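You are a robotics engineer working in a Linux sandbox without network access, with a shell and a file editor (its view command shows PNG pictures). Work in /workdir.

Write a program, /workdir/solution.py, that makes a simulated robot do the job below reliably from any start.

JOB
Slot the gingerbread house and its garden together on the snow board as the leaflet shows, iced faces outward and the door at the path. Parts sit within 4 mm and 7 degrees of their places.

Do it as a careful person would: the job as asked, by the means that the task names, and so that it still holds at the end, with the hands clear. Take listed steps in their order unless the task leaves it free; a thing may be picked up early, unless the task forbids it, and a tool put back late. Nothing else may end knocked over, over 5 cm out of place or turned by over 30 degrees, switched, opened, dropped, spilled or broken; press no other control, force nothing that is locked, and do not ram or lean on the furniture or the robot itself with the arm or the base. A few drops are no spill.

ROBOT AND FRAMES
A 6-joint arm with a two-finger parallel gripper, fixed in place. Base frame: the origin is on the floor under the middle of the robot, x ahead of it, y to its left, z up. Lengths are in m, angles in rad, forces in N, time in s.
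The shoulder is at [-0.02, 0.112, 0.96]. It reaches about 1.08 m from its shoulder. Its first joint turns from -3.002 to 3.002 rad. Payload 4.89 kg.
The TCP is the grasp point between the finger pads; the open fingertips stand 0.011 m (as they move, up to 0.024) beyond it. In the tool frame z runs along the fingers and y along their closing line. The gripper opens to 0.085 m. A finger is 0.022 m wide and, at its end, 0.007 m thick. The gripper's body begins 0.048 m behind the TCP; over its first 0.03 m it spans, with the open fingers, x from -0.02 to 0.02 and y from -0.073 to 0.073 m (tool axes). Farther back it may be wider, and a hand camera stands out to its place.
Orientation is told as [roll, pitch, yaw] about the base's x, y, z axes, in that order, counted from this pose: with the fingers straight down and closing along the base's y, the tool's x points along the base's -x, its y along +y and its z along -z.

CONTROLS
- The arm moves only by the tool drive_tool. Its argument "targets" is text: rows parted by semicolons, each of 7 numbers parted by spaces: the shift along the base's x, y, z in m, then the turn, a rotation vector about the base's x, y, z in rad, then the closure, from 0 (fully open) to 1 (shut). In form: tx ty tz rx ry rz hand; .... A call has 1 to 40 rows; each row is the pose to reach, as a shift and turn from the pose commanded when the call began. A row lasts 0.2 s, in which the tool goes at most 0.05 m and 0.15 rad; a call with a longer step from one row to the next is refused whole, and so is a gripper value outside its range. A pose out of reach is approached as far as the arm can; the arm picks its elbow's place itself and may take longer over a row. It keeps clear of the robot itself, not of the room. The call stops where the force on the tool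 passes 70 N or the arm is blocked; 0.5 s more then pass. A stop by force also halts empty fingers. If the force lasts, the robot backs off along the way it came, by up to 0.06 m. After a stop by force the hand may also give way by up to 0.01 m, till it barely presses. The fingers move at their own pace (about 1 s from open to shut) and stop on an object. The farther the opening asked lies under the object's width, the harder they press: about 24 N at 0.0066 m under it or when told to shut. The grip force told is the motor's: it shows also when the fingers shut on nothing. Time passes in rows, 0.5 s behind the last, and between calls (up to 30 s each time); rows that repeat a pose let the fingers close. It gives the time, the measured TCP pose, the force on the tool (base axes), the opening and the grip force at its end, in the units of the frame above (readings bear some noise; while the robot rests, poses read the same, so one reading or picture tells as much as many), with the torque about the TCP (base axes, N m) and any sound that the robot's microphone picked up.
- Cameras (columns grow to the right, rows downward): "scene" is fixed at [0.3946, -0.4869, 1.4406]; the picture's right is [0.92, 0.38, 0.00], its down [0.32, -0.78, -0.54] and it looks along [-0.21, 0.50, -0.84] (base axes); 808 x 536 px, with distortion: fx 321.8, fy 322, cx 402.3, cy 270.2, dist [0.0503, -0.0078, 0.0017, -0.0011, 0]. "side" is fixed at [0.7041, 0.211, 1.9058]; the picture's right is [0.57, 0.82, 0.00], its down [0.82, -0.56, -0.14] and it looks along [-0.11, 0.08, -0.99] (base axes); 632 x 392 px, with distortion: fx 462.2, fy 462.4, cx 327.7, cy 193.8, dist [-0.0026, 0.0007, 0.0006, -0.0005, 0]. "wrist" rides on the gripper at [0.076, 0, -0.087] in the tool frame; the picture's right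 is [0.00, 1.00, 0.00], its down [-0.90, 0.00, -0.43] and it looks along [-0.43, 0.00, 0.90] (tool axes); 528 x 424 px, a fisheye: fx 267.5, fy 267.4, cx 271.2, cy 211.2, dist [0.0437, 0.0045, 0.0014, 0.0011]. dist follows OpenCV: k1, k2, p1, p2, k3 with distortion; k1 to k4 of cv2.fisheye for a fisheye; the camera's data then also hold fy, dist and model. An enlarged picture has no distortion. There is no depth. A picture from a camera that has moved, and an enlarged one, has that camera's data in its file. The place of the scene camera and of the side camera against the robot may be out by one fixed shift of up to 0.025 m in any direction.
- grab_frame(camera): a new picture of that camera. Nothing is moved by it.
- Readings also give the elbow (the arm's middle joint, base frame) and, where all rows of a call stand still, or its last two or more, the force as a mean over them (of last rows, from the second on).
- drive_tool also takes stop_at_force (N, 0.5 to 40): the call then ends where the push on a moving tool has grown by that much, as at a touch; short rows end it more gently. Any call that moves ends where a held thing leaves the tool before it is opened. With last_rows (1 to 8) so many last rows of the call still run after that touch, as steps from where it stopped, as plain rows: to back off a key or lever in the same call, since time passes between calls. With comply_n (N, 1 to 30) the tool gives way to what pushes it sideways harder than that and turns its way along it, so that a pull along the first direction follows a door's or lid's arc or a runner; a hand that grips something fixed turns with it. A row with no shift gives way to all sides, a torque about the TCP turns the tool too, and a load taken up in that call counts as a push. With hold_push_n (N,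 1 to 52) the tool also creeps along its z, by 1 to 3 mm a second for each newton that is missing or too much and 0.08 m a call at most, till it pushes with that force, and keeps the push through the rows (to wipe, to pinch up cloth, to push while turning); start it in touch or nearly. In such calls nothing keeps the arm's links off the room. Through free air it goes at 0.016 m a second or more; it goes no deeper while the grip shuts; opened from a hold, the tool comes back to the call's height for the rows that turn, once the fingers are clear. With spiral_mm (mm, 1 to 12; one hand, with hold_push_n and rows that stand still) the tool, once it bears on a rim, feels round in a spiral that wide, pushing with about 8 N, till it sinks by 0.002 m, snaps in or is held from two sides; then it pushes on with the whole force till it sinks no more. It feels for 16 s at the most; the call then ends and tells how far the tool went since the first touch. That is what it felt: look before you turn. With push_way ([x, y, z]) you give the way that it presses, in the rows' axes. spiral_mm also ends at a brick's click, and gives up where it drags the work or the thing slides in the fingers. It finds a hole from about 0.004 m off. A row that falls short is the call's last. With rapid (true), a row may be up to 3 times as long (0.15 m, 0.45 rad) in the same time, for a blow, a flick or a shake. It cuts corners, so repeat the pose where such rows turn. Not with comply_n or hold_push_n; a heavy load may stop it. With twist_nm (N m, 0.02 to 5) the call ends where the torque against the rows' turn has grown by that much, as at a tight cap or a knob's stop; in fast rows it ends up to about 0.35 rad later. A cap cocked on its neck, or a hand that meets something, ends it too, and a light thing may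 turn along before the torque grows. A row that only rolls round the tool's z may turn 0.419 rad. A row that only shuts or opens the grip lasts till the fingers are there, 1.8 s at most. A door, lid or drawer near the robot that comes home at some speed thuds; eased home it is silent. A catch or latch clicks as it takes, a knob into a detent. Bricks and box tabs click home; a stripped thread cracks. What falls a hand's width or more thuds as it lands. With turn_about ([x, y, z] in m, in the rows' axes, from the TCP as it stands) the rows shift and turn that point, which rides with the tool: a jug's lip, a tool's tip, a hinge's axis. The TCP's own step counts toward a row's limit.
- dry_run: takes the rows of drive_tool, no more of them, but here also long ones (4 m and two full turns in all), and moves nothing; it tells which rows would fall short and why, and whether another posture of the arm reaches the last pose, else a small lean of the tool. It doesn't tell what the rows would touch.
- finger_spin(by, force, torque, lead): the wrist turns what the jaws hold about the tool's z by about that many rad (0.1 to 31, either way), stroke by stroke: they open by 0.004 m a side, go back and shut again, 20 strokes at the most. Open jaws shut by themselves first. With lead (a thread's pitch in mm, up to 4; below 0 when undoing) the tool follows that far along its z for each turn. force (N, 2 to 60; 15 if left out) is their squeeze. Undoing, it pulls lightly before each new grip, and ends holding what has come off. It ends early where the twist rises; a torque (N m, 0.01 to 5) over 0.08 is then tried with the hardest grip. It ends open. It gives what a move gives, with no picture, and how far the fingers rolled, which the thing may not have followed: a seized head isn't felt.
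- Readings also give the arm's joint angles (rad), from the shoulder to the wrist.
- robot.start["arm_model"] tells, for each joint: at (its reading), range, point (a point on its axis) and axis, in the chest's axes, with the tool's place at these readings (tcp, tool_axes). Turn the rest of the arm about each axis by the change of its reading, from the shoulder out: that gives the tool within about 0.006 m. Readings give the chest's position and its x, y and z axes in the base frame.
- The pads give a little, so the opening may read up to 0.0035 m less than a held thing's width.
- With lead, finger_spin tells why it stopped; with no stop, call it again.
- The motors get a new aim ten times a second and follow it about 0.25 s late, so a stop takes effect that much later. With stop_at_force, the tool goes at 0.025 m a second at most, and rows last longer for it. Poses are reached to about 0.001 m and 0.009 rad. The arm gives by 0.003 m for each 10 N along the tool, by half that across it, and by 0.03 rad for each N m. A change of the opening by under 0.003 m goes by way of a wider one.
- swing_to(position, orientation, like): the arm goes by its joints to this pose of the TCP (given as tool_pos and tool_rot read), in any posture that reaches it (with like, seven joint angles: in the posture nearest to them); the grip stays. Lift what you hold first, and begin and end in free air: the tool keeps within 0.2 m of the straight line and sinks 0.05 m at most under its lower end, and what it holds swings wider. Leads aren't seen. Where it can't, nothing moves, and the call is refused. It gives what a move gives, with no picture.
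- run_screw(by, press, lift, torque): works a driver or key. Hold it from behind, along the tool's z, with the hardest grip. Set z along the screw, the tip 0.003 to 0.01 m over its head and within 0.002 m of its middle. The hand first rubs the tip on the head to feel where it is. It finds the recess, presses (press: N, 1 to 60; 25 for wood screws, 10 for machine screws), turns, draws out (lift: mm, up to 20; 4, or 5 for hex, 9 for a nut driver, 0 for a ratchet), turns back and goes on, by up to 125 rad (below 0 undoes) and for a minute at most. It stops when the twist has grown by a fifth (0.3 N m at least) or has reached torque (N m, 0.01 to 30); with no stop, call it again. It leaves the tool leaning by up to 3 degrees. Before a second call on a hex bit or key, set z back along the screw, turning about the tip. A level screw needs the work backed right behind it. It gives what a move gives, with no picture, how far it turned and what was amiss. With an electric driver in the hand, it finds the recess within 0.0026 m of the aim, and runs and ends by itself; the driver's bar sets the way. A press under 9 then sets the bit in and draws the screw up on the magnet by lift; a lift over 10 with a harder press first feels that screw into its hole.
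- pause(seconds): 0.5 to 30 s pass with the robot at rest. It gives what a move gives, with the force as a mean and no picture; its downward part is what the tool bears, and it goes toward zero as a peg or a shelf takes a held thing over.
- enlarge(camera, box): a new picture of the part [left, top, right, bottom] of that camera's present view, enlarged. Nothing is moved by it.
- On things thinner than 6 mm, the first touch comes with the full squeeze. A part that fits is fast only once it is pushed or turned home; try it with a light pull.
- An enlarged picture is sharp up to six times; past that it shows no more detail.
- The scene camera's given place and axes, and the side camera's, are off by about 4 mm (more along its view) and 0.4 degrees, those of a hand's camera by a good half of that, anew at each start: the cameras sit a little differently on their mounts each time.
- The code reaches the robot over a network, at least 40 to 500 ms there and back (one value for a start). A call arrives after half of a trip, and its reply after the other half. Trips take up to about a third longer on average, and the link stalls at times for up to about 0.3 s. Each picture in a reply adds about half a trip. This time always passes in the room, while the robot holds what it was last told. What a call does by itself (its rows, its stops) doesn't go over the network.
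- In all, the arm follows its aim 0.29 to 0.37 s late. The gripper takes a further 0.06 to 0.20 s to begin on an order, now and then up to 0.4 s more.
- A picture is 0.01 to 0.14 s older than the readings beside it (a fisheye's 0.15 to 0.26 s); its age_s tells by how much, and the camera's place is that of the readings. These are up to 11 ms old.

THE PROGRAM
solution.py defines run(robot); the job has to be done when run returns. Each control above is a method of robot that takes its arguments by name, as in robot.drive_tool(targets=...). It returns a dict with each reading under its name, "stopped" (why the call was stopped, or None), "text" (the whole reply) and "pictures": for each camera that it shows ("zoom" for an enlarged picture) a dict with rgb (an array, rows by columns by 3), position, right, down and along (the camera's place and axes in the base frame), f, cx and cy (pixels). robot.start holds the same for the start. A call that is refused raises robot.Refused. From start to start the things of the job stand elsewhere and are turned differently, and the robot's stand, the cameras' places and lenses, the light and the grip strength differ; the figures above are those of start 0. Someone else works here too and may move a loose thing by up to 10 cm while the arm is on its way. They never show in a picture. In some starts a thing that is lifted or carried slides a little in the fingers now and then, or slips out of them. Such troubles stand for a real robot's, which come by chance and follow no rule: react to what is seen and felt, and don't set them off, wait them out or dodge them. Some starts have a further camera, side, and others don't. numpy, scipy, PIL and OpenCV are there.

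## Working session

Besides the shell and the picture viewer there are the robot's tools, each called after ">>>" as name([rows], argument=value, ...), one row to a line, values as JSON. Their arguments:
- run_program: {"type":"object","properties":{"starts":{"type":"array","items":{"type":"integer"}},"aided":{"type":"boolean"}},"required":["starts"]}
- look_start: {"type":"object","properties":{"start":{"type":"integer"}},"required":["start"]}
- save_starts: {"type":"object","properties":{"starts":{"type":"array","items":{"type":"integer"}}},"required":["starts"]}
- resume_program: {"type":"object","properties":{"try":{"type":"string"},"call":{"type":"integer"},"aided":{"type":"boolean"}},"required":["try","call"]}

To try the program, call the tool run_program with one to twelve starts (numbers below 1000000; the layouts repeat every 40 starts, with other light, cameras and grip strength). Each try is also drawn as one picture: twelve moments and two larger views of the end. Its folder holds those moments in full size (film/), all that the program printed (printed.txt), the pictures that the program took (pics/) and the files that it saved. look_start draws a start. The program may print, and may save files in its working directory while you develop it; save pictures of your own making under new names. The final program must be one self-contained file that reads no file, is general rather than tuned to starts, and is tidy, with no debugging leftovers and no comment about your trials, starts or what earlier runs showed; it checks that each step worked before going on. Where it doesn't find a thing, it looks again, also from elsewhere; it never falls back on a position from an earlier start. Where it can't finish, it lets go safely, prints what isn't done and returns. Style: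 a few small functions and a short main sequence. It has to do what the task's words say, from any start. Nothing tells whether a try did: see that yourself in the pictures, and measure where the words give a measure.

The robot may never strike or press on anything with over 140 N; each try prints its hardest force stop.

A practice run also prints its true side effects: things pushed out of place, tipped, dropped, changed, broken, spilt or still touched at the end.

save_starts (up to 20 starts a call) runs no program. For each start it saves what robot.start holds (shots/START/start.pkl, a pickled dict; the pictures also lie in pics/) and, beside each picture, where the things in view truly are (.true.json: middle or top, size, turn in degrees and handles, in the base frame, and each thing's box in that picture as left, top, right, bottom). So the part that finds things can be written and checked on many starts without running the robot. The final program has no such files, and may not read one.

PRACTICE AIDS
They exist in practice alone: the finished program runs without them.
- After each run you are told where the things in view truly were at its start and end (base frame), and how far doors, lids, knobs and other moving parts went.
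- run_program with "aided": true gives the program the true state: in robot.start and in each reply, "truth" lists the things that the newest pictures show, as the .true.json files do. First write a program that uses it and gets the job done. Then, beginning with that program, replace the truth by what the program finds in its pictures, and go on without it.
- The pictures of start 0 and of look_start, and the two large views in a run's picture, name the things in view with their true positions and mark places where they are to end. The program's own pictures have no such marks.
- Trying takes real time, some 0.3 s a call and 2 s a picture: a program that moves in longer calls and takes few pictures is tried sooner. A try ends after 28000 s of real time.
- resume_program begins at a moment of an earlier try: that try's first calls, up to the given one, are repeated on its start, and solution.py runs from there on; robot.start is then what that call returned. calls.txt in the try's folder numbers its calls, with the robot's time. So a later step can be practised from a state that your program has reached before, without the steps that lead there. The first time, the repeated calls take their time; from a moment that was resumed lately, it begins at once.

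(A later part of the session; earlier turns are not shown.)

```bash
cd /workdir && cat src/a_core.py src/b_shapes.py
```

```text
"""Builds the gingerbread house and its garden in the order of the leaflet.

Lengths are in mm and poses are 4 x 4 matrices. Things are found by fitting the edges of their
shapes to pictures of the hand camera, which is first calibrated on the snow board.
"""
from collections import namedtuple
from itertools import product

import cv2
import numpy as np
from scipy.linalg import block_diag
from scipy.ndimage import gaussian_filter1d
from scipy.spatial.transform import Rotation

X, Y, Z = np.eye(3)
deg = np.radians
inv = np.linalg.inv
norm = np.linalg.norm


class Trouble(Exception):
    """A step could not be done."""


# ---------------------------------------------------------------- poses

def pose(position=(0, 0, 0), turn=(0, 0, 0)):
    matrix = np.eye(4)
    matrix[:3, :3] = cv2.Rodrigues(np.array(turn, float))[0]
    matrix[:3, 3] = position
    return matrix


def frame(position, x_axis, z_axis):
    matrix = pose(position)
    z_axis = unit(z_axis)
    y_axis = unit(np.cross(z_axis, x_axis))
    matrix[:3, :3] = np.column_stack([np.cross(y_axis, z_axis), y_axis, z_axis])
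    return matrix


def shift(x=0.0, y=0.0, z=0.0):
    return pose((x, y, z))


def spin(axis, degrees):
    return pose(turn=np.asarray(axis) * deg(degrees))


def unit(vector):
    return np.asarray(vector, float) / (norm(vector, axis=-1, keepdims=True) + 1e-12)


def apply(matrix, points):
    return np.asarray(points, float) @ matrix[:3, :3].T + matrix[:3, 3]


def spot(matrix):
    return matrix[:3, 3]


def turn_of(matrix):
    return Rotation.from_matrix(matrix[:3, :3]).as_rotvec()


def heading(vector):
    return np.degrees(np.arctan2(vector[1], vector[0]))


def apart(a, b):
    """Distance and angle in degrees between two poses."""
    return norm(spot(a) - spot(b)), np.degrees(norm(turn_of(inv(a) @ b)))


def grid(*axes):
    return np.array(list(product(*axes)), float)


# ---------------------------------------------------------------- solids

def wound(ring, sense):
    ring = np.array(ring, float)
    return ring if sense * cv2.contourArea(np.float32(ring), True) > 0 else ring[::-1]


def box(x, y, width, height):
    return [(x + i * width / 2, y + j * height / 2) for i, j in ((-1, -1), (1, -1), (1, 1), (-1, 1))]


def circle(radius, corners=24):
    return radius * np.exp(2j * np.pi * np.arange(corners) / corners).view(float).reshape(-1, 2)


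def mirrored(half):
    return list(half) + [(-x, y) for x, y in half[::-1] if x]


def dotted(starts, ends, spacing):
    """Points spread over line segments, and the number of the segment for each."""
    counts = np.ceil(norm(ends - starts, axis=1) / spacing).astype(int)
    index = np.repeat(np.arange(len(starts)), counts)
    share = np.concatenate([(np.arange(count) + 0.5) / count for count in counts] + [[]])
    return starts[index] + share[:, None] * (ends - starts)[index], index


class Prism:
    """An outline with holes in the xy plane, drawn out along z."""

    def __init__(self, colour, outline, z_range, holes=()):
        rings = [wound(outline, 1)] + [wound(hole, -1) for hole in holes]
        self.colour = colour
        self.start = np.vstack(rings)
        self.run = np.vstack([np.roll(ring, -1, 0) - ring for ring in rings])
        self.normal = np.cross(np.pad(unit(self.run), ((0, 0), (0, 1))), Z)
        self.normal_before = np.cross(np.pad(unit(np.vstack([r - np.roll(r, 1, 0) for r in rings])),
                                             ((0, 0), (0, 1))), Z)
        self.low = np.append(self.start.min(0), z_range[0])
        self.high = np.append(self.start.max(0), z_range[1])
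        self.corners = np.array([(x, y, z) for x, y in rings[0] for z in z_range])

    def distance(self, points):
        """Distance from the surface, below 0 inside."""
        u, v = points[:, :1] - self.start[:, 0], points[:, 1:2] - self.start[:, 1]
        du, dv = self.run.T
        share = np.clip((u * du + v * dv) / (du * du + dv * dv), 0, 1)
        gap = np.hypot(u - share * du, v - share * dv).min(1)
        inside = (((v < 0) != (v < dv)) & ((u * dv - v * du) * dv < 0)).sum(1) % 2
        flat = np.where(inside, -gap, gap)
        tall = np.maximum(self.low[2] - points[:, 2], points[:, 2] - self.high[2])
        return np.where((flat > 0) & (tall > 0), np.hypot(flat, tall), np.maximum(flat, tall))

    def contour(self, eye, spacing):
        """Points and outward directions of the edges that stand against the background.

        White on white shows only as shade, so of snow the rims of the top face are taken instead.
        """
        low = np.column_stack([self.start, np.full(len(self.start), self.low[2])])
        run, rise = np.pad(self.run, ((0, 0), (0, 1))), Z * (self.high[2] - self.low[2])
        facing = np.sum((eye - low) * self.normal, 1) > 0
        facing_before = np.sum((eye - low) * self.normal_before, 1) > 0
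        convex = np.cross(self.normal_before, self.normal)[:, 2] > 0
        starts, ends = np.vstack([low + rise, low, low]), np.vstack([low + rise + run, low + run, low + rise])
        outward = np.vstack([self.normal + Z, self.normal - Z, self.normal + self.normal_before])
        seen = np.concatenate([facing != (eye[2] > self.high[2]), facing != (eye[2] < self.low[2]),
                               (facing != facing_before) & convex])
        if self.colour == 'snow':
            outward[:, 2], seen = 0, np.arange(len(seen)) < len(low)
        points, index = dotted(starts[seen], ends[seen], spacing)
        along, outward = unit(ends - starts)[seen][index], unit(outward)[seen][index]
        across = unit(np.cross(along, eye - points))
        return points, across * np.sign(np.sum(across * outward, 1))[:, None]

    def beads(self):
        """Balls (x, y, z, radius) that fill the solid out roughly."""
        size = self.high - self.low
        radius = size.min() / 2
        cells = grid(*[np.linspace(low + radius, high - radius, int(length / 7) + 1)
                       for low, high, length in zip(self.low, self.high, size)])
        cells = cells[self.distance(cells) < -0.4 * radius]
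        return np.column_stack([cells, np.full(len(cells), radius)])


class Ball:
    def __init__(self, colour, centre, radius):
        self.colour, self.centre, self.radius = colour, np.array(centre, float), radius
        self.low, self.high = self.centre - radius, self.centre + radius
        self.corners = grid(*zip(self.low, self.high))

    def distance(self, points):
        return norm(points - self.centre, axis=1) - self.radius

    def contour(self, eye, spacing):
        sight, sine = unit(eye - self.centre), self.radius / norm(eye - self.centre)
        radial = circle(1, int(7 * self.radius / spacing)) @ frame(eye, (0.5, 0.7, 0.1), sight)[:3, :2].T
        outward = sight * sine + radial * np.sqrt(1 - sine ** 2)
        return self.centre + self.radius * outward, outward

    def beads(self):
        return np.array([[*self.centre, self.radius]])


class Scallops:
    """The lines of icing on a roof panel."""
    colour = 'icing'

    def __init__(self):
        rows, y = grid((-41.25, -25.1, 15.45, 31.6), np.arange(-57, 58, 3)).T
        sine, cosine = np.sin(y * np.pi / 20.17), np.cos(y * np.pi / 20.17)
        smooth = abs(sine) > 0.3
        self.points = np.column_stack([rows + 10.9 * abs(sine), y, np.full(len(y), 7.3)])[smooth]
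        self.along = (Y + np.outer(1.7 * np.sign(sine) * cosine, X))[smooth]

    def contour(self, eye, spacing):
        across = unit(np.cross(self.along, eye - self.points))
        return np.vstack([self.points + 0.9 * across, self.points - 0.9 * across]), np.vstack([across, -across])


class Thing:
    """Solids that move together, where they are believed to be, and the board or rack that they stand in."""

    def __init__(self, kind, where, base=None):
        self.kind, self.pose, self.base = kind, where, base
        self.solids, self.lift = SHAPES[kind], 26 * Z

    def middle(self):
        return apply(self.pose, (self.solids[0].low + self.solids[0].high) / 2)

    def radius(self):
        return norm(self.solids[0].high - self.solids[0].low) / 2

    def beads(self):
        return np.vstack([solid.beads() for solid in self.solids])

    def gap(self, beads, enough):
        """The smallest gap to the balls (x, y, z, radius), counted up to what is enough."""
        points = apply(inv(self.pose), beads[:, :3])
        for solid in self.solids:
            near = np.maximum(solid.low - points, points - solid.high).max(1) - beads[:, 3] < enough
            if near.any():
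                enough = min(enough, np.min(solid.distance(points[near]) - beads[near, 3]))
        return enough

    def hides(self, points, eye, colours=None):
        """Which points the thing's solids, or those of these colours, hide from the eye."""
        points, eye = apply(inv(self.pose), points), apply(inv(self.pose), eye)
        ray, hidden = eye - points + 1e-9, np.zeros(len(points), bool)
        for solid in self.solids:
            ends = np.stack([(solid.low - points) / ray, (solid.high - points) / ray])
            enter, leave = np.maximum(ends.min(0).max(1), 0), np.minimum(ends.max(0).min(1), 1)
            hit = (leave > enter) & ~hidden
            if hit.any() and (colours is None or solid.colour in colours):
                steps = enter[hit, None] + (leave - enter)[hit, None] * np.linspace(0.03, 0.97, 16)
                probes = points[hit, None] + steps[..., None] * ray[hit, None]
                hidden[hit] = (solid.distance(probes.reshape(-1, 3)) < -0.02).reshape(-1, 16).any(1)
        return hidden

    def outline(self, eye, things):
        """Colour, points and outward directions of each contour, where the eye sees it against another colour."""
        spacing = np.clip(self.radius() / 35, 1, 4)
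        for solid in self.solids + ([SCALLOPS] if self.kind == 'roof' else []):
            points, outward = solid.contour(apply(inv(self.pose), eye), spacing)
            points, outward = apply(self.pose, points), outward @ self.pose[:3, :3].T
            behind = points + 1.5 * outward + 400 * unit(points + 1.5 * outward - eye)
            shown = np.ones(len(points), bool)
            for thing in {self, *things}:
                shown[shown] = ~thing.hides((points + 0.15 * outward)[shown], eye)
                shown[shown] = ~thing.hides(behind[shown], eye, LOOK_ALIKES.get(solid.colour, ()))
            yield solid.colour, points[shown], outward[shown]


# ---------------------------------------------------------------- the kit

def plate(half_outline, holes=()):
    """A biscuit with its bottom edge along x, y up and its iced face toward z."""
    return [Prism('biscuit', mirrored(half_outline), (-3.5, 3.5), holes)]


def slot(x, end, depth):
    """A chamfered slot in an edge that runs toward +x (depth above 0) or toward -x."""
    way = np.sign(depth)
    return [(x + way * across, end + way * deep) for across, deep in
            ((-6.1, 0), (-4.1, 2), (-4.1, abs(depth)), (4.1, abs(depth)), (4.1, 2), (6.1, 0))]


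GABLE_SIDE = slot(42, 0, 33) + [(62, 0), (62, 50), (39.6, 72.4), (44.2, 77), (45.6, 82.7), (38.5, 89.8),
                                (32.9, 88.3), (28.3, 83.7), (0, 112)]
FENCE_GROOVES, HOLES, FIR_GROOVE, HOUSE = [(-97, -82), (53, -82)], [(-48, -82), (4, -82)], (97, -10), (-22, 34)
RACK_ROWS = {'fence': -75, 'fir': -25, 'wall': 25, 'gable': 75}
THICK, SUNK = 16, 11
SHAPES = {
    'board': [Prism('snow', box(0, 0, 274, 215), (-THICK, 0),
                    [box(HOUSE[0] + x, HOUSE[1], 8, 130) for x in (-42, 42)]
                    + [box(*at, 62, 8) for at in FENCE_GROOVES + [FIR_GROOVE]] + [box(*at, 5, 5) for at in HOLES])],
    'rack': [Prism('wood', box(0, 0, 150, 190), (-THICK, 0))],
    'leaflet': [Prism('paper', [(-97, 0), (97, 0), (97, 265)], (-210, 210))],
    'rest': [Prism('wood', box(0, 0, 88, 28), (0, 4))]
    + [Prism('wood', box(x, y, 8, 7), (4, 14)) for x, y in grid((-40, 40), (-10.5, 10.5))],
    'wall': plate([(64, 0), (64, 74)] + slot(47.2, 74, -31.4)),
    'window gable': plate(GABLE_SIDE),
    'door gable': plate([(0, 44), (7, 42), (12, 37), (14, 30), (14, 0)] + GABLE_SIDE),
    'forked fir': plate([(30, 0), (30, 17), (19, 37), (24.4, 37), (13.5, 58), (18.5, 58), (7.8, 77)]
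                        + slot(0, 77, -33.4)[:3]),
    'pointed fir': plate(slot(0, 0, 33.6)[3:] + [(30, 0), (30, 5.5), (19, 26), (24.4, 26), (13.5, 47), (18.5, 47),
                                                 (0, 80)]),
    'fence': plate([(30, 0), (30, 37), (22.5, 45), (15, 37), (15, 31), (7.5, 31), (7.5, 37), (0, 45)]),
    'roof': [Prism('biscuit', box(0, 0, 96, 128), (0, 7), [box(0, y, 18, 9.6) for y in (-47.2, 47.2)]),
             Prism('red', circle(8.5), (7, 15.5)), Ball('red', (0, 0, 15.5), 8.5)],
    'stick': [Prism('striped', circle(6), (-55, 55))],
    'lollipop': [Ball('red', (0, 0, 0), 9), Prism('white', circle(2, 12), (-46, -8.5))],
}
SHAPES.update(panel=SHAPES['roof'][:1], ball=SHAPES['lollipop'][:1])
SCALLOPS = Scallops()
LOOK_ALIKES = {'biscuit': ['biscuit'], 'wood': ['wood', 'biscuit'], 'red': ['red'], 'white': ['snow', 'paper'],
               'striped': ['snow', 'paper']}
STAND = spin(X, 90)
```

```bash
cd /workdir && cat src/c_arm.py src/d_plan.py
```

```text
# ---------------------------------------------------------------- the arm

UPPER_ARM, FOREARM, SIDE_STEP, WRIST_LINK, HAND_LENGTH, ROLL_LIMIT = 425, 392, 134, 100, 242, 172
CAMERA = frame((75.7, 0, -87.25), Y, (-0.4304, 0, 0.9027))
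FINGERTIP = 24
Posture = namedtuple('Posture', 'slack roll ahead beads')


def gripper_beads(opening):
    """Balls (x, y, z, radius) that make up fingers, linkage, body and camera in the tool frame."""
    inner, tip = opening / 2, FINGERTIP - 13 * (max(opening - 10, 0) / 75) ** 2
    side = np.vstack([
        grid((-7, 0, 7), [inner + 4], tip - np.arange(4, 38, 6.5), [4]),
        grid((-3, 3), [inner + 8], tip - np.arange(14, 38, 7), [6]),
        grid((-7, 7), [inner + 12], [tip - 46], [12]), grid((-6, 6), [inner + 22], [tip - 54], [13]),
        grid((-6, 6), [0.7 * inner + 30], [tip - 68], [15]), grid((-5, 5), [0.3 * inner + 46], [-68], [16]),
        grid((-5, 5), (12, 32), [-68], [17])])
    body = np.vstack([grid([0], [0], np.arange(-100, -190, -25), [39]), grid([-43], (-12, 12), (-95, -108), [17]),
                      grid((52, 80), (-10, 10), [-99], [18])])
    return np.vstack([side, side * (1, -1, 1, 1), body])


def carried(matrix, beads):
    return np.column_stack([apply(matrix, beads[:, :3]), beads[:, 3]])


class Arm:
    """The robot's calls in terms of poses, and the geometry of its joints."""

    def __init__(self, robot):
        self.robot = robot
        self.shoulder = 1000 * np.add(robot.start['chest position'], robot.start['arm_model']['point'][0])
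        self.read(robot.start)
        self.aim, self.opening = self.pose, self.width

    def read(self, reply):
        turn = Rotation.from_euler('xyz', reply['tool_rot']).as_rotvec()
        self.pose = pose(1000 * np.array(reply['tool_pos']), turn) @ spin(Y, 180)
        self.force, self.width = np.array(reply['ft_force']), 1000 * reply['grip_width']
        self.squeeze = reply['gripper_force']

    def posture(self, tool):
        """How far the pose is within reach, the last joint's angle, and where the wrist's links are."""
        along = tool[:3, 2]
        wrist = spot(tool) - HAND_LENGTH * along
        x, y, _ = wrist - self.shoulder
        swing = np.arctan2(y, x) - np.arcsin(min(SIDE_STEP / np.hypot(x, y), 1))
        side = np.array([-np.sin(swing), np.cos(swing), 0])
        ahead = unit(np.cross(along, side))
        knuckle = wrist - WRIST_LINK * ahead
        span = norm(knuckle - SIDE_STEP * side - self.shoulder)
        roll = heading((-ahead @ tool[:3, 0], np.cross(tool[:3, 0], ahead) @ along))
        slack = min(UPPER_ARM + FOREARM - span, span - 260, 3 * (ROLL_LIMIT - abs(roll)))
        links = [wrist, knuckle, knuckle - 65 * side, knuckle - SIDE_STEP * side]
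        return Posture(slack, roll, ahead, np.column_stack([links, np.full(4, 58)]))

    def beads(self, tool):
        """Balls that make up the whole arm at that pose."""
        wrist = self.posture(tool).beads
        side, reach = unit(wrist[1, :3] - wrist[3, :3]), wrist[3, :3] - self.shoulder
        ahead = (UPPER_ARM ** 2 - FOREARM ** 2 + reach @ reach) / (2 * norm(reach))
        rise = np.sqrt(max(UPPER_ARM ** 2 - ahead ** 2, 0))
        elbow = self.shoulder + ahead * unit(reach) + rise * unit(np.cross(reach, side))
        links = np.vstack([np.linspace(self.shoulder, elbow, 9) + SIDE_STEP * side, np.linspace(elbow, wrist[3, :3], 9)])
        return np.vstack([carried(tool, gripper_beads(self.width)), wrist, np.column_stack([links, np.full(18, 58)])])

    def glide(self, a, b, step=45, turn_step=7):
        """Poses on a straight way from a to b that keeps the last joint within its range."""
        rolls = self.posture(a).roll, self.posture(b).roll
        count = int(max(1, np.ceil(apart(a, b)[0] / step), np.ceil(apart(a, b)[1] / turn_step)))
        while True:
            poses = []
            for share in np.arange(1, count + 1) / count:
                blend = a + share * (b - a)
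                level = frame(spot(blend), (0.6, 0.8, 0), blend[:3, 2])
                poses.append(level @ spin(Z, np.interp(share, (0, 1), rolls) - self.posture(level).roll))
            if max(apart(p, q)[1] for p, q in zip([a] + poses, poses)) <= turn_step + 0.1:
                return poses
            count += 1 + count // 10

    def drive(self, poses, **options):
        """Goes through the poses, one row each; tells whether it got through without a stop."""
        while poses:
            turns = [turn_of(target @ inv(self.aim)) for target in poses[:40]]
            count = next((i for i, turn in enumerate(turns) if norm(turn) > 2), len(turns))
            closure = np.clip(1 - self.opening / 85, 0, 1)
            rows = [' '.join('%.5f' % value for value in (*(spot(target) - spot(self.aim)) / 1000, *turn, closure))
                    for target, turn in zip(poses[:count], turns)]
            reply = self.robot.drive_tool(targets='; '.join(rows), **options)
            self.read(reply)
            self.aim, poses = poses[count - 1], poses[count:]
            if reply['stopped']:
                self.aim = self.pose
                return False
        return True

    def move(self, *targets, step=45, **options):
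        poses = [self.aim]
        for target in targets:
            poses += self.glide(poses[-1], target, step) + [target]
        return self.drive(poses[1:], **options)

    def settle(self, target, point=(0, 0, 0), within=0.6):
        """Nudges the tool till the point, given in the tool frame, is where the target pose has it."""
        for _ in range(4):
            miss = apply(target, point) - apply(self.pose, point)
            twist = turn_of(target @ inv(self.pose))
            twist[abs(twist) < 0.006] = 0
            if norm(miss) < within and not twist.any():
                break
            pivot = pose(apply(target, point))
            self.aim = pivot @ pose(-0.8 * miss, -0.7 * twist) @ inv(pivot) @ target
            self.move(target)

    def open_to(self, opening):
        self.opening = opening
        self.drive([self.aim] * 2)


# ---------------------------------------------------------------- planning

Grip = namedtuple('Grip', 'tool width opening cost')
HOVER, ROOM = 45, 12
PLATE_HOLDS = {'wall': [(0, 69), (25, 69)], 'window gable': [(0, 98), (17, 86)], 'door gable': [(0, 98), (17, 86)],
               'forked fir': [(0, 71)], 'pointed fir': [(0, 80)], 'fence': [(0, 41)]}


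class Seat(namedtuple('Seat', 'base local rim clear slack')):
    """A place for a thing on its base: it comes in from the height clear, and is guided from the height rim on."""

    @property
    def pose(self):
        return self.base.pose @ self.local

    @property
    def up(self):
        return self.pose[:3, 2] if 0.5 < self.local[2, 2] < 0.9 else Z

    @property
    def lift(self):
        return self.up * (self.clear + 14)


def plate_grips(kind):
    """Grips on the upper edge, upright or leaning in the plane of the plate."""
    for (x, y), side, lean, flip in product(PLATE_HOLDS[kind], (1, -1), range(-60, 61, 15), (0, 180)):
        if x or (side > 0 and abs(lean) < 50):
            tool = shift(side * x, y) @ spin(Z, lean) @ spin(X, 90) @ spin(Z, flip) @ shift(z=12 - FINGERTIP)
            yield Grip(tool, 7, 19, abs(lean) / 10 + x / 10)


def round_grips(centre, width, floor, leans):
    """Grips from all sides on something round whose centre is that high over its floor, in upright axes."""
    for lean, way, yaw, aside in product(leans, (1, -1), range(0, 360, 15), (0, 5, -5)):
        sine, cosine = np.sin(deg(lean)), np.cos(deg(lean))
        depth = min((floor - 5.5 + 4 * cosine - (7 - aside) * sine) / cosine, 9) if lean else floor - 1.5
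        if depth > 4 and (lean or way > 0):
            tool = spin(Z, yaw) @ spin(Y, 180 + way * lean) @ shift(way * aside, 0, depth - FINGERTIP)
            yield Grip(pose(centre) @ tool, width, width + 10, (lean / 20) ** 2 + abs(aside) / 10 + (9 - depth) / 3)


def grips(thing):
    """The ways to take hold of the thing, as poses of the tool in the thing's frame."""
    if thing.kind == 'roof':
        return list(round_grips((0, 0, 15.5), 18, 8.5, (0, 12, 22, 30, 38, 45)))
    if thing.kind == 'stick':
        return [Grip(spin(Y, way) @ spin(X, 90) @ spin(Y, lean) @ shift(z=3 - FINGERTIP), 12, 22, abs(lean))
                for way in (90, -90) for lean in (0, -8, 8)]
    if thing.kind == 'lollipop':
        upright = inv(thing.pose) @ pose(spot(thing.pose)) @ spin(Z, heading(thing.pose[:3, 2]))
        return [grip._replace(tool=upright @ grip.tool) for grip in round_grips((0, 0, 0), 18, 9, (0, 15, 28, 38, 46))]
    return list(plate_grips(thing.kind))


class Planner:
    """Chooses grips and ways that are within reach and clear of the known things."""

    def __init__(self, arm, table):
        self.arm, self.table, self.things = arm, table, []

    def gap(self, tools, opening, load=None, spare=(), enough=ROOM):
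        """The smallest gap that the arm and the load (balls in the tool frame) keep over these poses."""
        postures = [self.arm.posture(tool) for tool in tools]
        own = gripper_beads(opening) if load is None else np.vstack([gripper_beads(opening), load])
        beads = np.vstack([carried(tool, own) for tool in tools] + [posture.beads for posture in postures])
        headroom = np.min(beads[:, 2] - beads[:, 3]) - self.table
        if min(posture.slack for posture in postures) < 4 or headroom < 0:
            return -np.inf
        enough = min(enough, headroom + 3)
        for thing in self.things:
            if thing not in spare and enough > -5:
                enough = thing.gap(beads, enough)
        return enough

    def raised(self, tool, height=0):
        """The pose at that height at least, drawn in toward the shoulder as far as reach demands."""
        tool = shift(z=max(height - tool[2, 3], 0)) @ tool
        inward = pose(unit((self.arm.shoulder - spot(tool)) * (1, 1, 0)) * 5)
        for _ in range(80):
            if self.arm.posture(tool).slack < 4:
                tool = inward @ tool
        return tool

    def way(self, a, b, opening, load=None, spare=()):
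        """Waypoints from a to b, no higher than needed, or None."""
        ends = [min(self.gap([end], opening, load, spare), ROOM) - 1.5 for end in (a, b)]
        for height in np.arange(min(a[2, 3], b[2, 3]), max(a[2, 3], b[2, 3], self.table + 330) + 31, 30):
            stops = [a, self.raised(a, height), self.raised(b, height), b]
            legs = [self.arm.glide(p, q, 12) for p, q in zip(stops, stops[1:])]
            if all(self.gap(leg, opening, load, spare) >= gap for leg, gap in zip(legs, (ends[0], ROOM, ends[1]))):
                return [q for p, q in zip(stops, stops[1:-1]) if max(apart(p, q)) > 0.01 < max(apart(q, b))] + [b]
        return None

    def grip_gap(self, thing, where, grip, lift):
        """Room for coming to the thing at that place with open fingers, and for lifting it from there."""
        tool = where @ grip.tool
        gap = self.gap([tool], grip.opening, spare=[thing], enough=5)
        if gap > 0:
            gap = min(gap, self.gap([tool @ shift(z=-back) for back in (8, 20, HOVER)], grip.opening, spare=[thing]),
                      Thing(thing.kind, where).gap(carried(tool, gripper_beads(grip.opening)), 5) + 2.5,
                      self.gap([pose(lift * share) @ tool for share in (0.5, 1)], grip.width, spare=[thing]))
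        return gap

    def transfer(self, thing, seats, choices):
        """The best pair of a grip and a seat that can be done, or None."""
        picks = [(grip, self.grip_gap(thing, thing.pose, grip, thing.lift)) for grip in choices]
        options, best = [], (np.inf, None)
        for (grip, gap), seat in product([pick for pick in picks if pick[1] > 0.5], seats):
            tools = self.arm.aim, thing.pose @ grip.tool, seat.pose @ grip.tool
            if tools[2][2, 2] < -0.45:
                effort = sum(3 - np.sum(p[:3, :3] * q[:3, :3]) for p, q in zip(tools, tools[1:])) / 8
                options.append((grip.cost + max(4 - gap, 0) + effort - 4 * tools[2][2, 2] ** 2,
                                grip, seat))
        for cost, grip, seat in sorted(options, key=lambda option: option[0])[:600]:
            gap = self.grip_gap(thing, seat.pose, grip, seat.lift) if cost < best[0] else 0
            if gap > 0.5 and cost + max(4 - gap, 0) < best[0]:
                best = cost + max(4 - gap, 0), (grip, seat)
        return best[1]
```

```bash
cd /workdir && cat src/e_vision.py src/f_find.py
```

```text
# ---------------------------------------------------------------- seeing

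TABLE_TINT = np.exp([-0.2, 0, 0.13])
VIEW_ERROR, POINT_WEIGHT = {'wrist': 0.1, 'scene': 0.5}, 0.1
Edges = namedtuple('Edges', 'points pixels normals found scale view')


def ramp(values, start, end):
    return np.clip((values - start) / (end - start), 0, 1)


def sample(image, pixels):
    flat = np.float32(pixels).reshape(-1, 2)
    padded = np.pad(flat, ((0, 256 - len(flat) % 256), (0, 0))).reshape(-1, 256, 2)
    values = cv2.remap(image, padded, None, cv2.INTER_LINEAR, borderMode=cv2.BORDER_REPLICATE)
    return values.reshape(-1, *image.shape[2:])[:len(flat)].reshape(*pixels.shape[:-1], *image.shape[2:])


class Eye:
    """A camera, with its error of place and its colour cast."""

    def __init__(self, arm, name):
        self.arm, self.name, self.mount, self.balance = arm, name, np.eye(4), np.ones(3)
        self.whole = View(self, arm.robot.start['pictures'][name])

    def look(self, point=None, radius=None):
        """A new view: the whole picture, or enlarged round the point."""
        if point is None:
            return View(self, self.arm.robot.grab_frame(camera=self.name)['pictures'][self.name])
        camera = (self.arm.pose @ CAMERA if self.name == 'wrist' else self.whole.told) @ self.mount
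        size = np.array(self.whole.rgb.shape[1::-1])
        half = np.clip(self.whole.picture['f'] * np.arctan2(radius, norm(point - spot(camera))), 45, 190)
        centre = np.clip(self.whole.project(point, camera), half, size - half)
        window = [int(value) for value in (*(centre - half), *(centre + half))]
        return View(self, self.arm.robot.enlarge(camera=self.name, box=window)['pictures']['zoom'])

    def adapt(self, view, points):
        """Takes the colour cast from the blue of the table among these points."""
        colours = sample(view.rgb, view.project(points))[view.colour_at('table', points) > 0.3]
        if len(colours) > 20:
            self.balance = self.balance * TABLE_TINT / np.median(colours / colours[:, 1:2], 0)


class View:
    """One picture, with what each pixel's colour says about the stuff that it shows."""

    def __init__(self, eye, picture):
        self.eye, self.picture, self.tones = eye, picture, {}
        self.told = frame(1000 * np.array(picture['position']), picture['right'], picture['along'])
        self.tool = self.told @ inv(CAMERA) if eye.name == 'wrist' else eye.arm.pose
        self.rgb = cv2.GaussianBlur(np.float32(picture['rgb'] * eye.balance), (0, 0), 0.5)
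        self.free = self.arm_mask(eye.arm.beads(self.tool))

    def camera(self):
        return self.told @ self.eye.mount

    def project(self, points, camera=None):
        local, lens = apply(inv(self.camera() if camera is None else camera), points), self.picture
        radial, centre = norm(local[..., :2], axis=-1) + 1e-9, np.array([lens['cx'], lens['cy']])
        spread = radial / np.maximum(local[..., 2], 1e-3)
        if lens.get('model') == 'fisheye':
            angle, centre = np.arctan2(radial, local[..., 2]), centre - 0.5
            spread = angle * np.polyval([*lens['dist'][::-1], 1], angle ** 2)
        elif lens.get('model'):
            spread = spread * np.polyval([*lens['dist'][1::-1], 1], np.minimum(spread, 2) ** 2)
        return local[..., :2] * (spread / radial)[..., None] * (lens['f'], lens.get('fy', lens['f'])) + centre

    def tone(self, colour):
        """For each pixel, from 0 to 1, how well it goes with that colour."""
        if colour not in self.tones:
            red, green, blue = np.moveaxis(self.rgb + 3, 2, 0)
            warmth, cold, bright = np.log(red / green), np.log(blue / green), np.percentile(red, 97)
            neutral = ramp(warmth, -0.15, -0.07) * ramp(warmth, 0.2, 0.12) * ramp(cold, -0.24, -0.14)
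            self.tones[colour] = np.float32({
                'snow': lambda: np.minimum(red, blue) / bright,
                'table': lambda: ramp(warmth, -0.07, -0.14) * ramp(cold, 0.02, 0.07) * ramp(blue / bright, 0.25, 0.35),
                'wood': lambda: ramp(warmth - cold, 0.15, 0.4),
                'biscuit': lambda: ramp(warmth, 0.27, 0.42) + ramp(warmth, -0.1, -0.25) * ramp(cold, -0.1, -0.25),
                'icing': lambda: 1 - self.tone('biscuit'),
                'red': lambda: ramp(warmth + cold, 0.12, 0.6),
                'yellow': lambda: ramp(warmth + cold, -0.35, -0.6),
                'white': lambda: neutral * ramp(red / bright, 0.3, 0.7),
                'paper': lambda: ramp(warmth, -0.13, -0.03),
                'striped': lambda: np.maximum(self.tone('red'), self.tone('white')),
            }[colour]())
        return self.tones[colour]

    def arm_mask(self, beads):
        """1 for the pixels that show the room, 0 for those of the robot and the rim of the picture."""
        mask = np.float32(cv2.erode(np.uint8(self.rgb.sum(2) > 6), np.ones((9, 9)), borderValue=0))
        in_front = apply(inv(self.camera()), beads[:, :3])[:, 2] > beads[:, 3]
        for *centre, radius in beads[in_front & ((beads[:, 3] < 17.5) | (self.eye.name != 'wrist'))]:
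            rim = self.project(Ball(None, centre, radius + 0.7).contour(spot(self.camera()), radius / 2)[0])
            cv2.fillConvexPoly(mask, np.int32(np.clip(rim, -9000, 9000)), 0)
        return mask

    def shows(self, points, things=()):
        """Which points are in the picture and hidden neither by the hand nor by these things."""
        shown = sample(self.free, self.project(points)) > 0.9
        for thing in things:
            shown[shown] = ~thing.hides(points[shown], spot(self.camera()))
        return shown

    def colour_at(self, colour, points, things=()):
        """The tone at the points; NaN where they aren't in sight."""
        flat = points.reshape(-1, 3)
        tone = np.where(self.shows(flat, things), sample(self.tone(colour), self.project(flat)), np.nan)
        return tone.reshape(points.shape[:-1])

    def laid_out(self, colour, points, things):
        """The tone on a level grid of points; NaN where the hand or one of the things is in the way."""
        eye, origin, grain = spot(self.camera()), points[0, 0], points[0, 1, 0] - points[0, 0, 0]
        covered = np.zeros(points.shape[:2], np.uint8)
        for corners in (apply(thing.pose, solid.corners) for thing in things for solid in thing.solids):
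            if corners[:, 2].max() > origin[2] - 3:
                stretch = (eye[2] - origin[2]) / np.clip(eye[2] - corners[:, 2:], 20, eye[2] - origin[2])
                shadow = np.int32(np.round((eye + (corners - eye) * stretch - origin)[:, :2] / grain))
                cv2.fillConvexPoly(covered, cv2.convexHull(shadow), 1)
        return np.where(covered, np.nan, self.colour_at(colour, points))

    def outline(self, group, things):
        """The contours of the group, as far as they are in the picture."""
        for thing in group:
            for colour, points, outward in thing.outline(spot(self.camera()), [*group, *things]):
                shown = self.shows(points + 0.5 * outward)
                if shown.any():
                    yield colour, points[shown], outward[shown]

    def edges(self, colour, points, outward, reach):
        """Looks across the contour, as far as reach, for where the colour ends."""
        pixels = self.project(points)
        normals = self.project(points + outward) - pixels
        scale, normals = norm(normals, axis=1), unit(normals)
        span = int(2 * max(reach * np.median(scale), 1.5))
        steps = np.arange(-span - 10, span + 11) / 2
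        lines = pixels[:, None] + steps[:, None] * normals[:, None]
        fall = -6 * gaussian_filter1d(sample(self.tone(colour), lines), 2.2, axis=1, order=1)
        best = 10 + np.argmax((fall * np.exp(-(steps / (0.7 * span)) ** 2))[:, 10:-10], 1)
        rows, around = np.arange(len(points))[:, None], best[:, None] + np.arange(-7, 8)
        colours = sample(self.rgb, lines)
        change = unit(colours[rows, around[:, -2:]].mean(1) - colours[rows, around[:, :2]].mean(1))
        slope = np.sum(gaussian_filter1d(colours, 1.3, axis=1, order=1)[rows, around] * change[:, None], 2)
        peak = np.maximum(slope - 0.55 * slope[:, 3:-3].max(1, keepdims=True), 0) + 1e-9
        offset = np.sum(peak * steps[around], 1) / peak.sum(1)
        found = fall[rows[:, 0], best] > (0.1 if colour == 'snow' else 0.25)
        return Edges(points, pixels + offset[:, None] * normals, normals, found, np.maximum(scale, 1.5), self)


def shared_errors(edges, views):
    """Likely errors that many edge points have in common: a swollen contour, and a view that is off as a whole."""
    swollen = block_diag(*[np.full((e.found.sum(), 1), 0.3) for e in edges])
    off = [np.vstack([e.normals[e.found] * (e.view is view) * VIEW_ERROR[view.eye.name] for e in edges])
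           for view in views]
    return np.hstack([swollen, *off])


def solve(misses, shared, scale, loose, start):
    """Robust least squares for small changes, each as likely as its entry in loose says; gives what is left too."""
    values, steps, extra = start.copy(), np.diag(loose)[loose > 0], np.zeros(shared.shape[1])
    left = misses(values)
    slopes = np.column_stack([(misses(values + 1e-3 * step) - left) / 1e-3 for step in steps] + [shared])
    for _ in range(8):
        weighted = slopes.T * POINT_WEIGHT / (scale ** 2 + left ** 2)
        change = np.linalg.solve(weighted @ slopes + np.eye(len(weighted)),
                                 weighted @ left + np.append(values[loose > 0] / loose[loose > 0], extra))
        values, extra = values - change[:len(steps)] @ steps, extra - change[len(steps):]
        left = misses(values) + shared @ extra
    return values, left


def fit(group, views, things, loose, about=None, reaches=(3, 1.5, 1, 0.7), mount_loose=(0,) * 6):
    """Moves the group as one till its contours meet the edges in the views.

    loose gives the likely error along and about (in degrees) the axes of the frame 'about'.
    Returns the share of the contour that is then met.
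    """
    about = group[0].pose if about is None else about
    eye, loose = views[0].eye, np.array([*loose, *mount_loose], float)
    homes, mount, total = [thing.pose for thing in group], eye.mount, np.zeros(12)

    def placed(values):
        return about @ pose(values[:3], deg(values[3:6])) @ inv(about), mount @ pose(values[6:9], deg(values[9:]))

    def misses(values):
        motion, lens = placed(values)
        motion, lens = motion @ inv(placed(total)[0]), inv(eye.mount) @ lens
        return np.concatenate([
            (np.sum((e.view.project(apply(motion, e.points), e.view.camera() @ lens) - e.pixels) * e.normals, 1)
             / e.scale)[e.found] for e in edges])

    for reach in reaches:
        edges = [view.edges(*contour, reach) for view in views for contour in view.outline(group, things)]
        if sum(e.found.sum() for e in edges) < 12:
            return 0
        total, left = solve(misses, shared_errors(edges, views), 0.3 * reach, loose, total)
        motion, eye.mount = placed(total)
        for thing, home in zip(group, homes):
            thing.pose = motion @ home
    return np.sum(abs(left) < 0.4) / (10 + sum(len(e.found) for e in edges))


def realign(group, views, things, about, changes, blur):
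    """Moves the group by that one of the changes (shifts and turns in degrees) that best brings out its contours."""
    turns = Rotation.from_rotvec(deg(changes[:, 3:])).as_matrix()
    scores = -1e-3 * norm(changes, axis=1)
    for view in views:
        for colour, points, outward in view.outline(group, things):
            points, outward = points[::2], outward[::2]
            scale = np.median(norm(view.project(points + outward) - view.project(points), axis=1))
            tone = cv2.GaussianBlur(view.tone(colour), (0, 0), blur * scale)
            sides = apply(inv(about), np.stack([points - 0.9 * blur * outward, points + 1.8 * blur * outward]))
            for part in np.array_split(np.arange(len(changes)), len(changes) // 1000 + 1):
                moved = np.einsum('mij,snj->smni', turns[part], sides) + changes[part, None, :3]
                pixels = view.project(apply(about, moved))
                inside, outside = sample(tone, pixels)
                scores[part] += np.sum((inside - outside) * sample(view.free, pixels).min(0), 1)
    best = changes[np.argmax(scores)]
    for thing in group:
        thing.pose = about @ pose(best[:3], deg(best[3:])) @ inv(about) @ thing.pose


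def follow(group, views, things, about, loose, changes, blur=1.2):
    """Fits the group where it is believed to be, or where a search among the changes finds a clearly better match."""
    believed = [thing.pose for thing in group]
    met = fit(group, views, things, loose, about)
    if met < 0.9:
        rivals = [Thing(thing.kind, where) for thing, where in zip(group, believed)]
        others = [thing for thing in things if thing not in group]
        realign(rivals, views, others, about, changes, blur)
        better = fit(rivals, views, others, np.multiply(loose, 4 * blur), about, (2.5 * blur, 3, 1.5, 1, 0.7))
        if better > met + 0.05:
            met = better
            for thing, rival in zip(group, rivals):
                thing.pose = rival.pose
    return met


def promise(thing, eye, things, beads, weigh):
    """How much of the thing's contour the eye would see past the balls, each point weighed by its direction."""
    total, beads = 0, beads[norm(beads[:, :3] - eye, axis=1) > 2.2 * beads[:, 3]]
    for _, points, outward in thing.outline(eye, things):
        sight, centres = unit(points - eye), beads[:, :3] - eye
        depth = sight @ centres.T
        hidden = ((norm(centres, axis=1) ** 2 - depth ** 2 < beads[:, 3] ** 2) & (depth > 0)
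                  & (depth < norm(points - eye, axis=1)[:, None]))
        total += np.sum(weigh(outward) * ~hidden.any(1))
    return total

# ---------------------------------------------------------------- finding

Footprint = namedtuple('Footprint', 'colour rings height base least')
FOOTPRINTS = {
    'board': Footprint('snow', np.split(SHAPES['board'][0].start, 8), THICK, np.eye(4), 0.2),
    'rack': Footprint('wood', [box(0, 0, 150, 190)], THICK, np.eye(4), 0.5),
    'leaflet': Footprint('paper', [box(0, 0, 420, 194)], 0, spin(Z, 90) @ STAND, 0.1),
    'roof': Footprint('wood', [box(0, 0, 96, 128)], 7, shift(z=-7), 0.35),
    'stick': Footprint('red', [box(0, 0, 12, 110)], 14, STAND, 0.17),
    'lollipop': Footprint('red', [circle(9)], 9, np.eye(4), 0.35),
}
LYING = (6, 6, 0.3, 0.1, 0.1, 4)


def mean_seen(values, axis=None, unseen=0.0):
    """The mean of what isn't NaN, drawn toward the value for the unseen where little was seen."""
    return (np.nansum(values, axis) + 0.01 * unseen) / (np.sum(~np.isnan(values), axis) + 0.01)


def stencil(rings, yaw, grain):
    """A footprint as weights: what lies just inside its outline counts for it, what lies outside against."""
    margin = np.clip(np.ptp(rings[0], axis=0).min() / 8, 5, 12)
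    half = int((norm(rings[0], axis=1).max() + margin) / grain) + 1
    inside = np.zeros((2 * half + 1,) * 2, np.uint8)
    cv2.fillPoly(inside, [np.int32(16 * (np.dot(ring, spin(Z, -yaw)[:2, :2]) / grain + half)) for ring in rings],
                 1, shift=4)
    depth, gap = (cv2.distanceTransform(mask, cv2.DIST_L2, 3) * grain for mask in (inside, 1 - inside))
    inner, outer = inside * np.where(depth < 2 * margin, 1, 0.3), (gap > 0) & (gap < margin + grain)
    return np.float32(inner / inner.sum() - outer / outer.sum())


def mosaic(colour, views, things, centre, half, grain):
    """A level grid of points round the centre, and the tone there by all views, the nearer counting more."""
    steps = np.arange(-half, half + 1, grain)
    points = centre + np.dstack(np.meshgrid(steps, steps, [0]))
    tones = np.array([view.laid_out(colour, points, things) for view in views])
    weights = np.array([(400 / norm(points - spot(view.camera()), axis=2)) ** 4 for view in views]) * ~np.isnan(tones)
    return points, np.float32((np.nansum(tones * weights, 0) + 0.25e-3) / (weights.sum(0) + 1e-3))


def table_top(views, centre):
    """The outline of the blue table."""
    points, tone = mosaic('table', views, [], centre, 800, 5)
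    blue = cv2.morphologyEx(np.uint8(tone > 0.6), cv2.MORPH_OPEN, np.ones((3, 3)))
    outline = max(cv2.findContours(blue, cv2.RETR_EXTERNAL, cv2.CHAIN_APPROX_SIMPLE)[0], key=cv2.contourArea)
    columns, rows = cv2.approxPolyDP(cv2.convexHull(outline), 1.5, True)[:, 0].T
    return Prism('table', points[rows, columns, :2], (centre[2] - 1000, centre[2] + 1000))


def search(kind, views, things, centre, half, yaws=range(0, 180, 4), within=None):
    """The best match for a footprint on the table round the centre, in what the things don't hide, or None."""
    colour, rings, height, base, least = FOOTPRINTS[kind]
    grain = 2 if kind == 'lollipop' else 3
    points, tone = mosaic(colour, views, things, centre + height * Z, half, grain)
    if within:
        outline = np.int32((within.start - points[0, 0, :2]) / grain)
        tone *= cv2.fillConvexPoly(np.zeros_like(tone), outline, 1)
    best = least, None
    for yaw in yaws if kind != 'lollipop' else [0]:
        _, score, _, (column, row) = cv2.minMaxLoc(cv2.filter2D(tone, -1, stencil(rings, yaw, grain)))
        if score > best[0]:
            best = score, Thing(kind, pose(points[row, column]) @ spin(Z, yaw) @ base)
    return best[1]


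def turn_roof(roof, views, things):
    """Turns the roof's frame so that its scallops hang toward +x."""
    options = [roof.pose, roof.pose @ spin(Z, 180)]
    roof.pose = max(options, key=lambda option: mean_seen(
        [view.colour_at('icing', apply(option, SCALLOPS.points), things) for view in views]))


def aim_lollipop(lollipop, views, things):
    """Turns the lollipop about its ball till the stick lies on the white line in the views."""
    options = [pose(spot(lollipop.pose)) @ spin(Z, yaw) @ spin(Y, tilt)
               for yaw, tilt in product(range(0, 360, 3), (81, 70, 58, 92, 104))]
    line = grid([0], [0, -4.5, 4.5], np.arange(-12, -45, -3))
    points = np.array([apply(option, line) for option in options]).reshape(len(options), 3, -1, 3)
    tone = mean_seen([view.colour_at('white', points, things) for view in views], 0, 0.1)
    scores = (tone[:, 0] - tone[:, 1:].mean(1)).mean(1) + 0.05 * (np.arange(len(options)) % 5 == 0)
    lollipop.pose = options[np.argmax(scores)]


def examine(thing, views, things):
    """Works out exactly how a roughly found thing lies; returns the share of its contour that is met."""
    others = [other for other in things if other is not thing]
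    level = pose(spot(thing.pose))
    if thing.kind == 'lollipop':
        ball = Thing('ball', thing.pose)
        fit([ball], views, others, (6, 6, 3, 0, 0, 0), level, (6, 3))
        thing.pose = ball.pose
        aim_lollipop(thing, views, others)
        return fit([thing], views, others, (2, 2, 2, 6, 6, 0.01), reaches=(3, 1.5, 1))
    if thing.kind == 'stick':
        return fit([thing], views, others, (6, 6, 3, 0.1, 0.1, 4), level, (6, 3, 1.5, 1))
    panel = Thing('panel', thing.pose)
    fit([panel], views, others, LYING, level, (6, 3, 1.5))
    thing.pose = panel.pose
    turn_roof(thing, views, others)
    return fit([thing], views, others, LYING, level, (1.5, 1))


def stock(rack, view, things):
    """The rack's plates, all fitted to a view from the front; fir and gable are told apart later."""
    plates = [Thing(kind, rack.pose @ shift(0, RACK_ROWS[kind.split()[-1]], -SUNK) @ STAND, rack)
              for kind in ('fence', 'pointed fir', 'wall', 'window gable')]
    met = fit([rack, *plates], [view], things, LYING, reaches=(10, 6, 3, 1.5, 1))
    return plates if met > 0.3 else None


def window_in(gable, view, things):
    panes = apply(gable.pose, grid(range(-12, 13, 3), range(22, 46, 3), [4]))
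    return mean_seen(view.colour_at('yellow', panes, things))


def fork_in(fir, view, things):
    """How much better the forked outline meets the picture than the pointed one."""
    others = [other for other in things if other is not fir]
    forked, pointed = (fit([Thing(kind, fir.pose)], [view], others, (0.5,) * 6, reaches=(1.5, 1))
                       for kind in ('forked fir', 'pointed fir'))
    return forked - pointed
```

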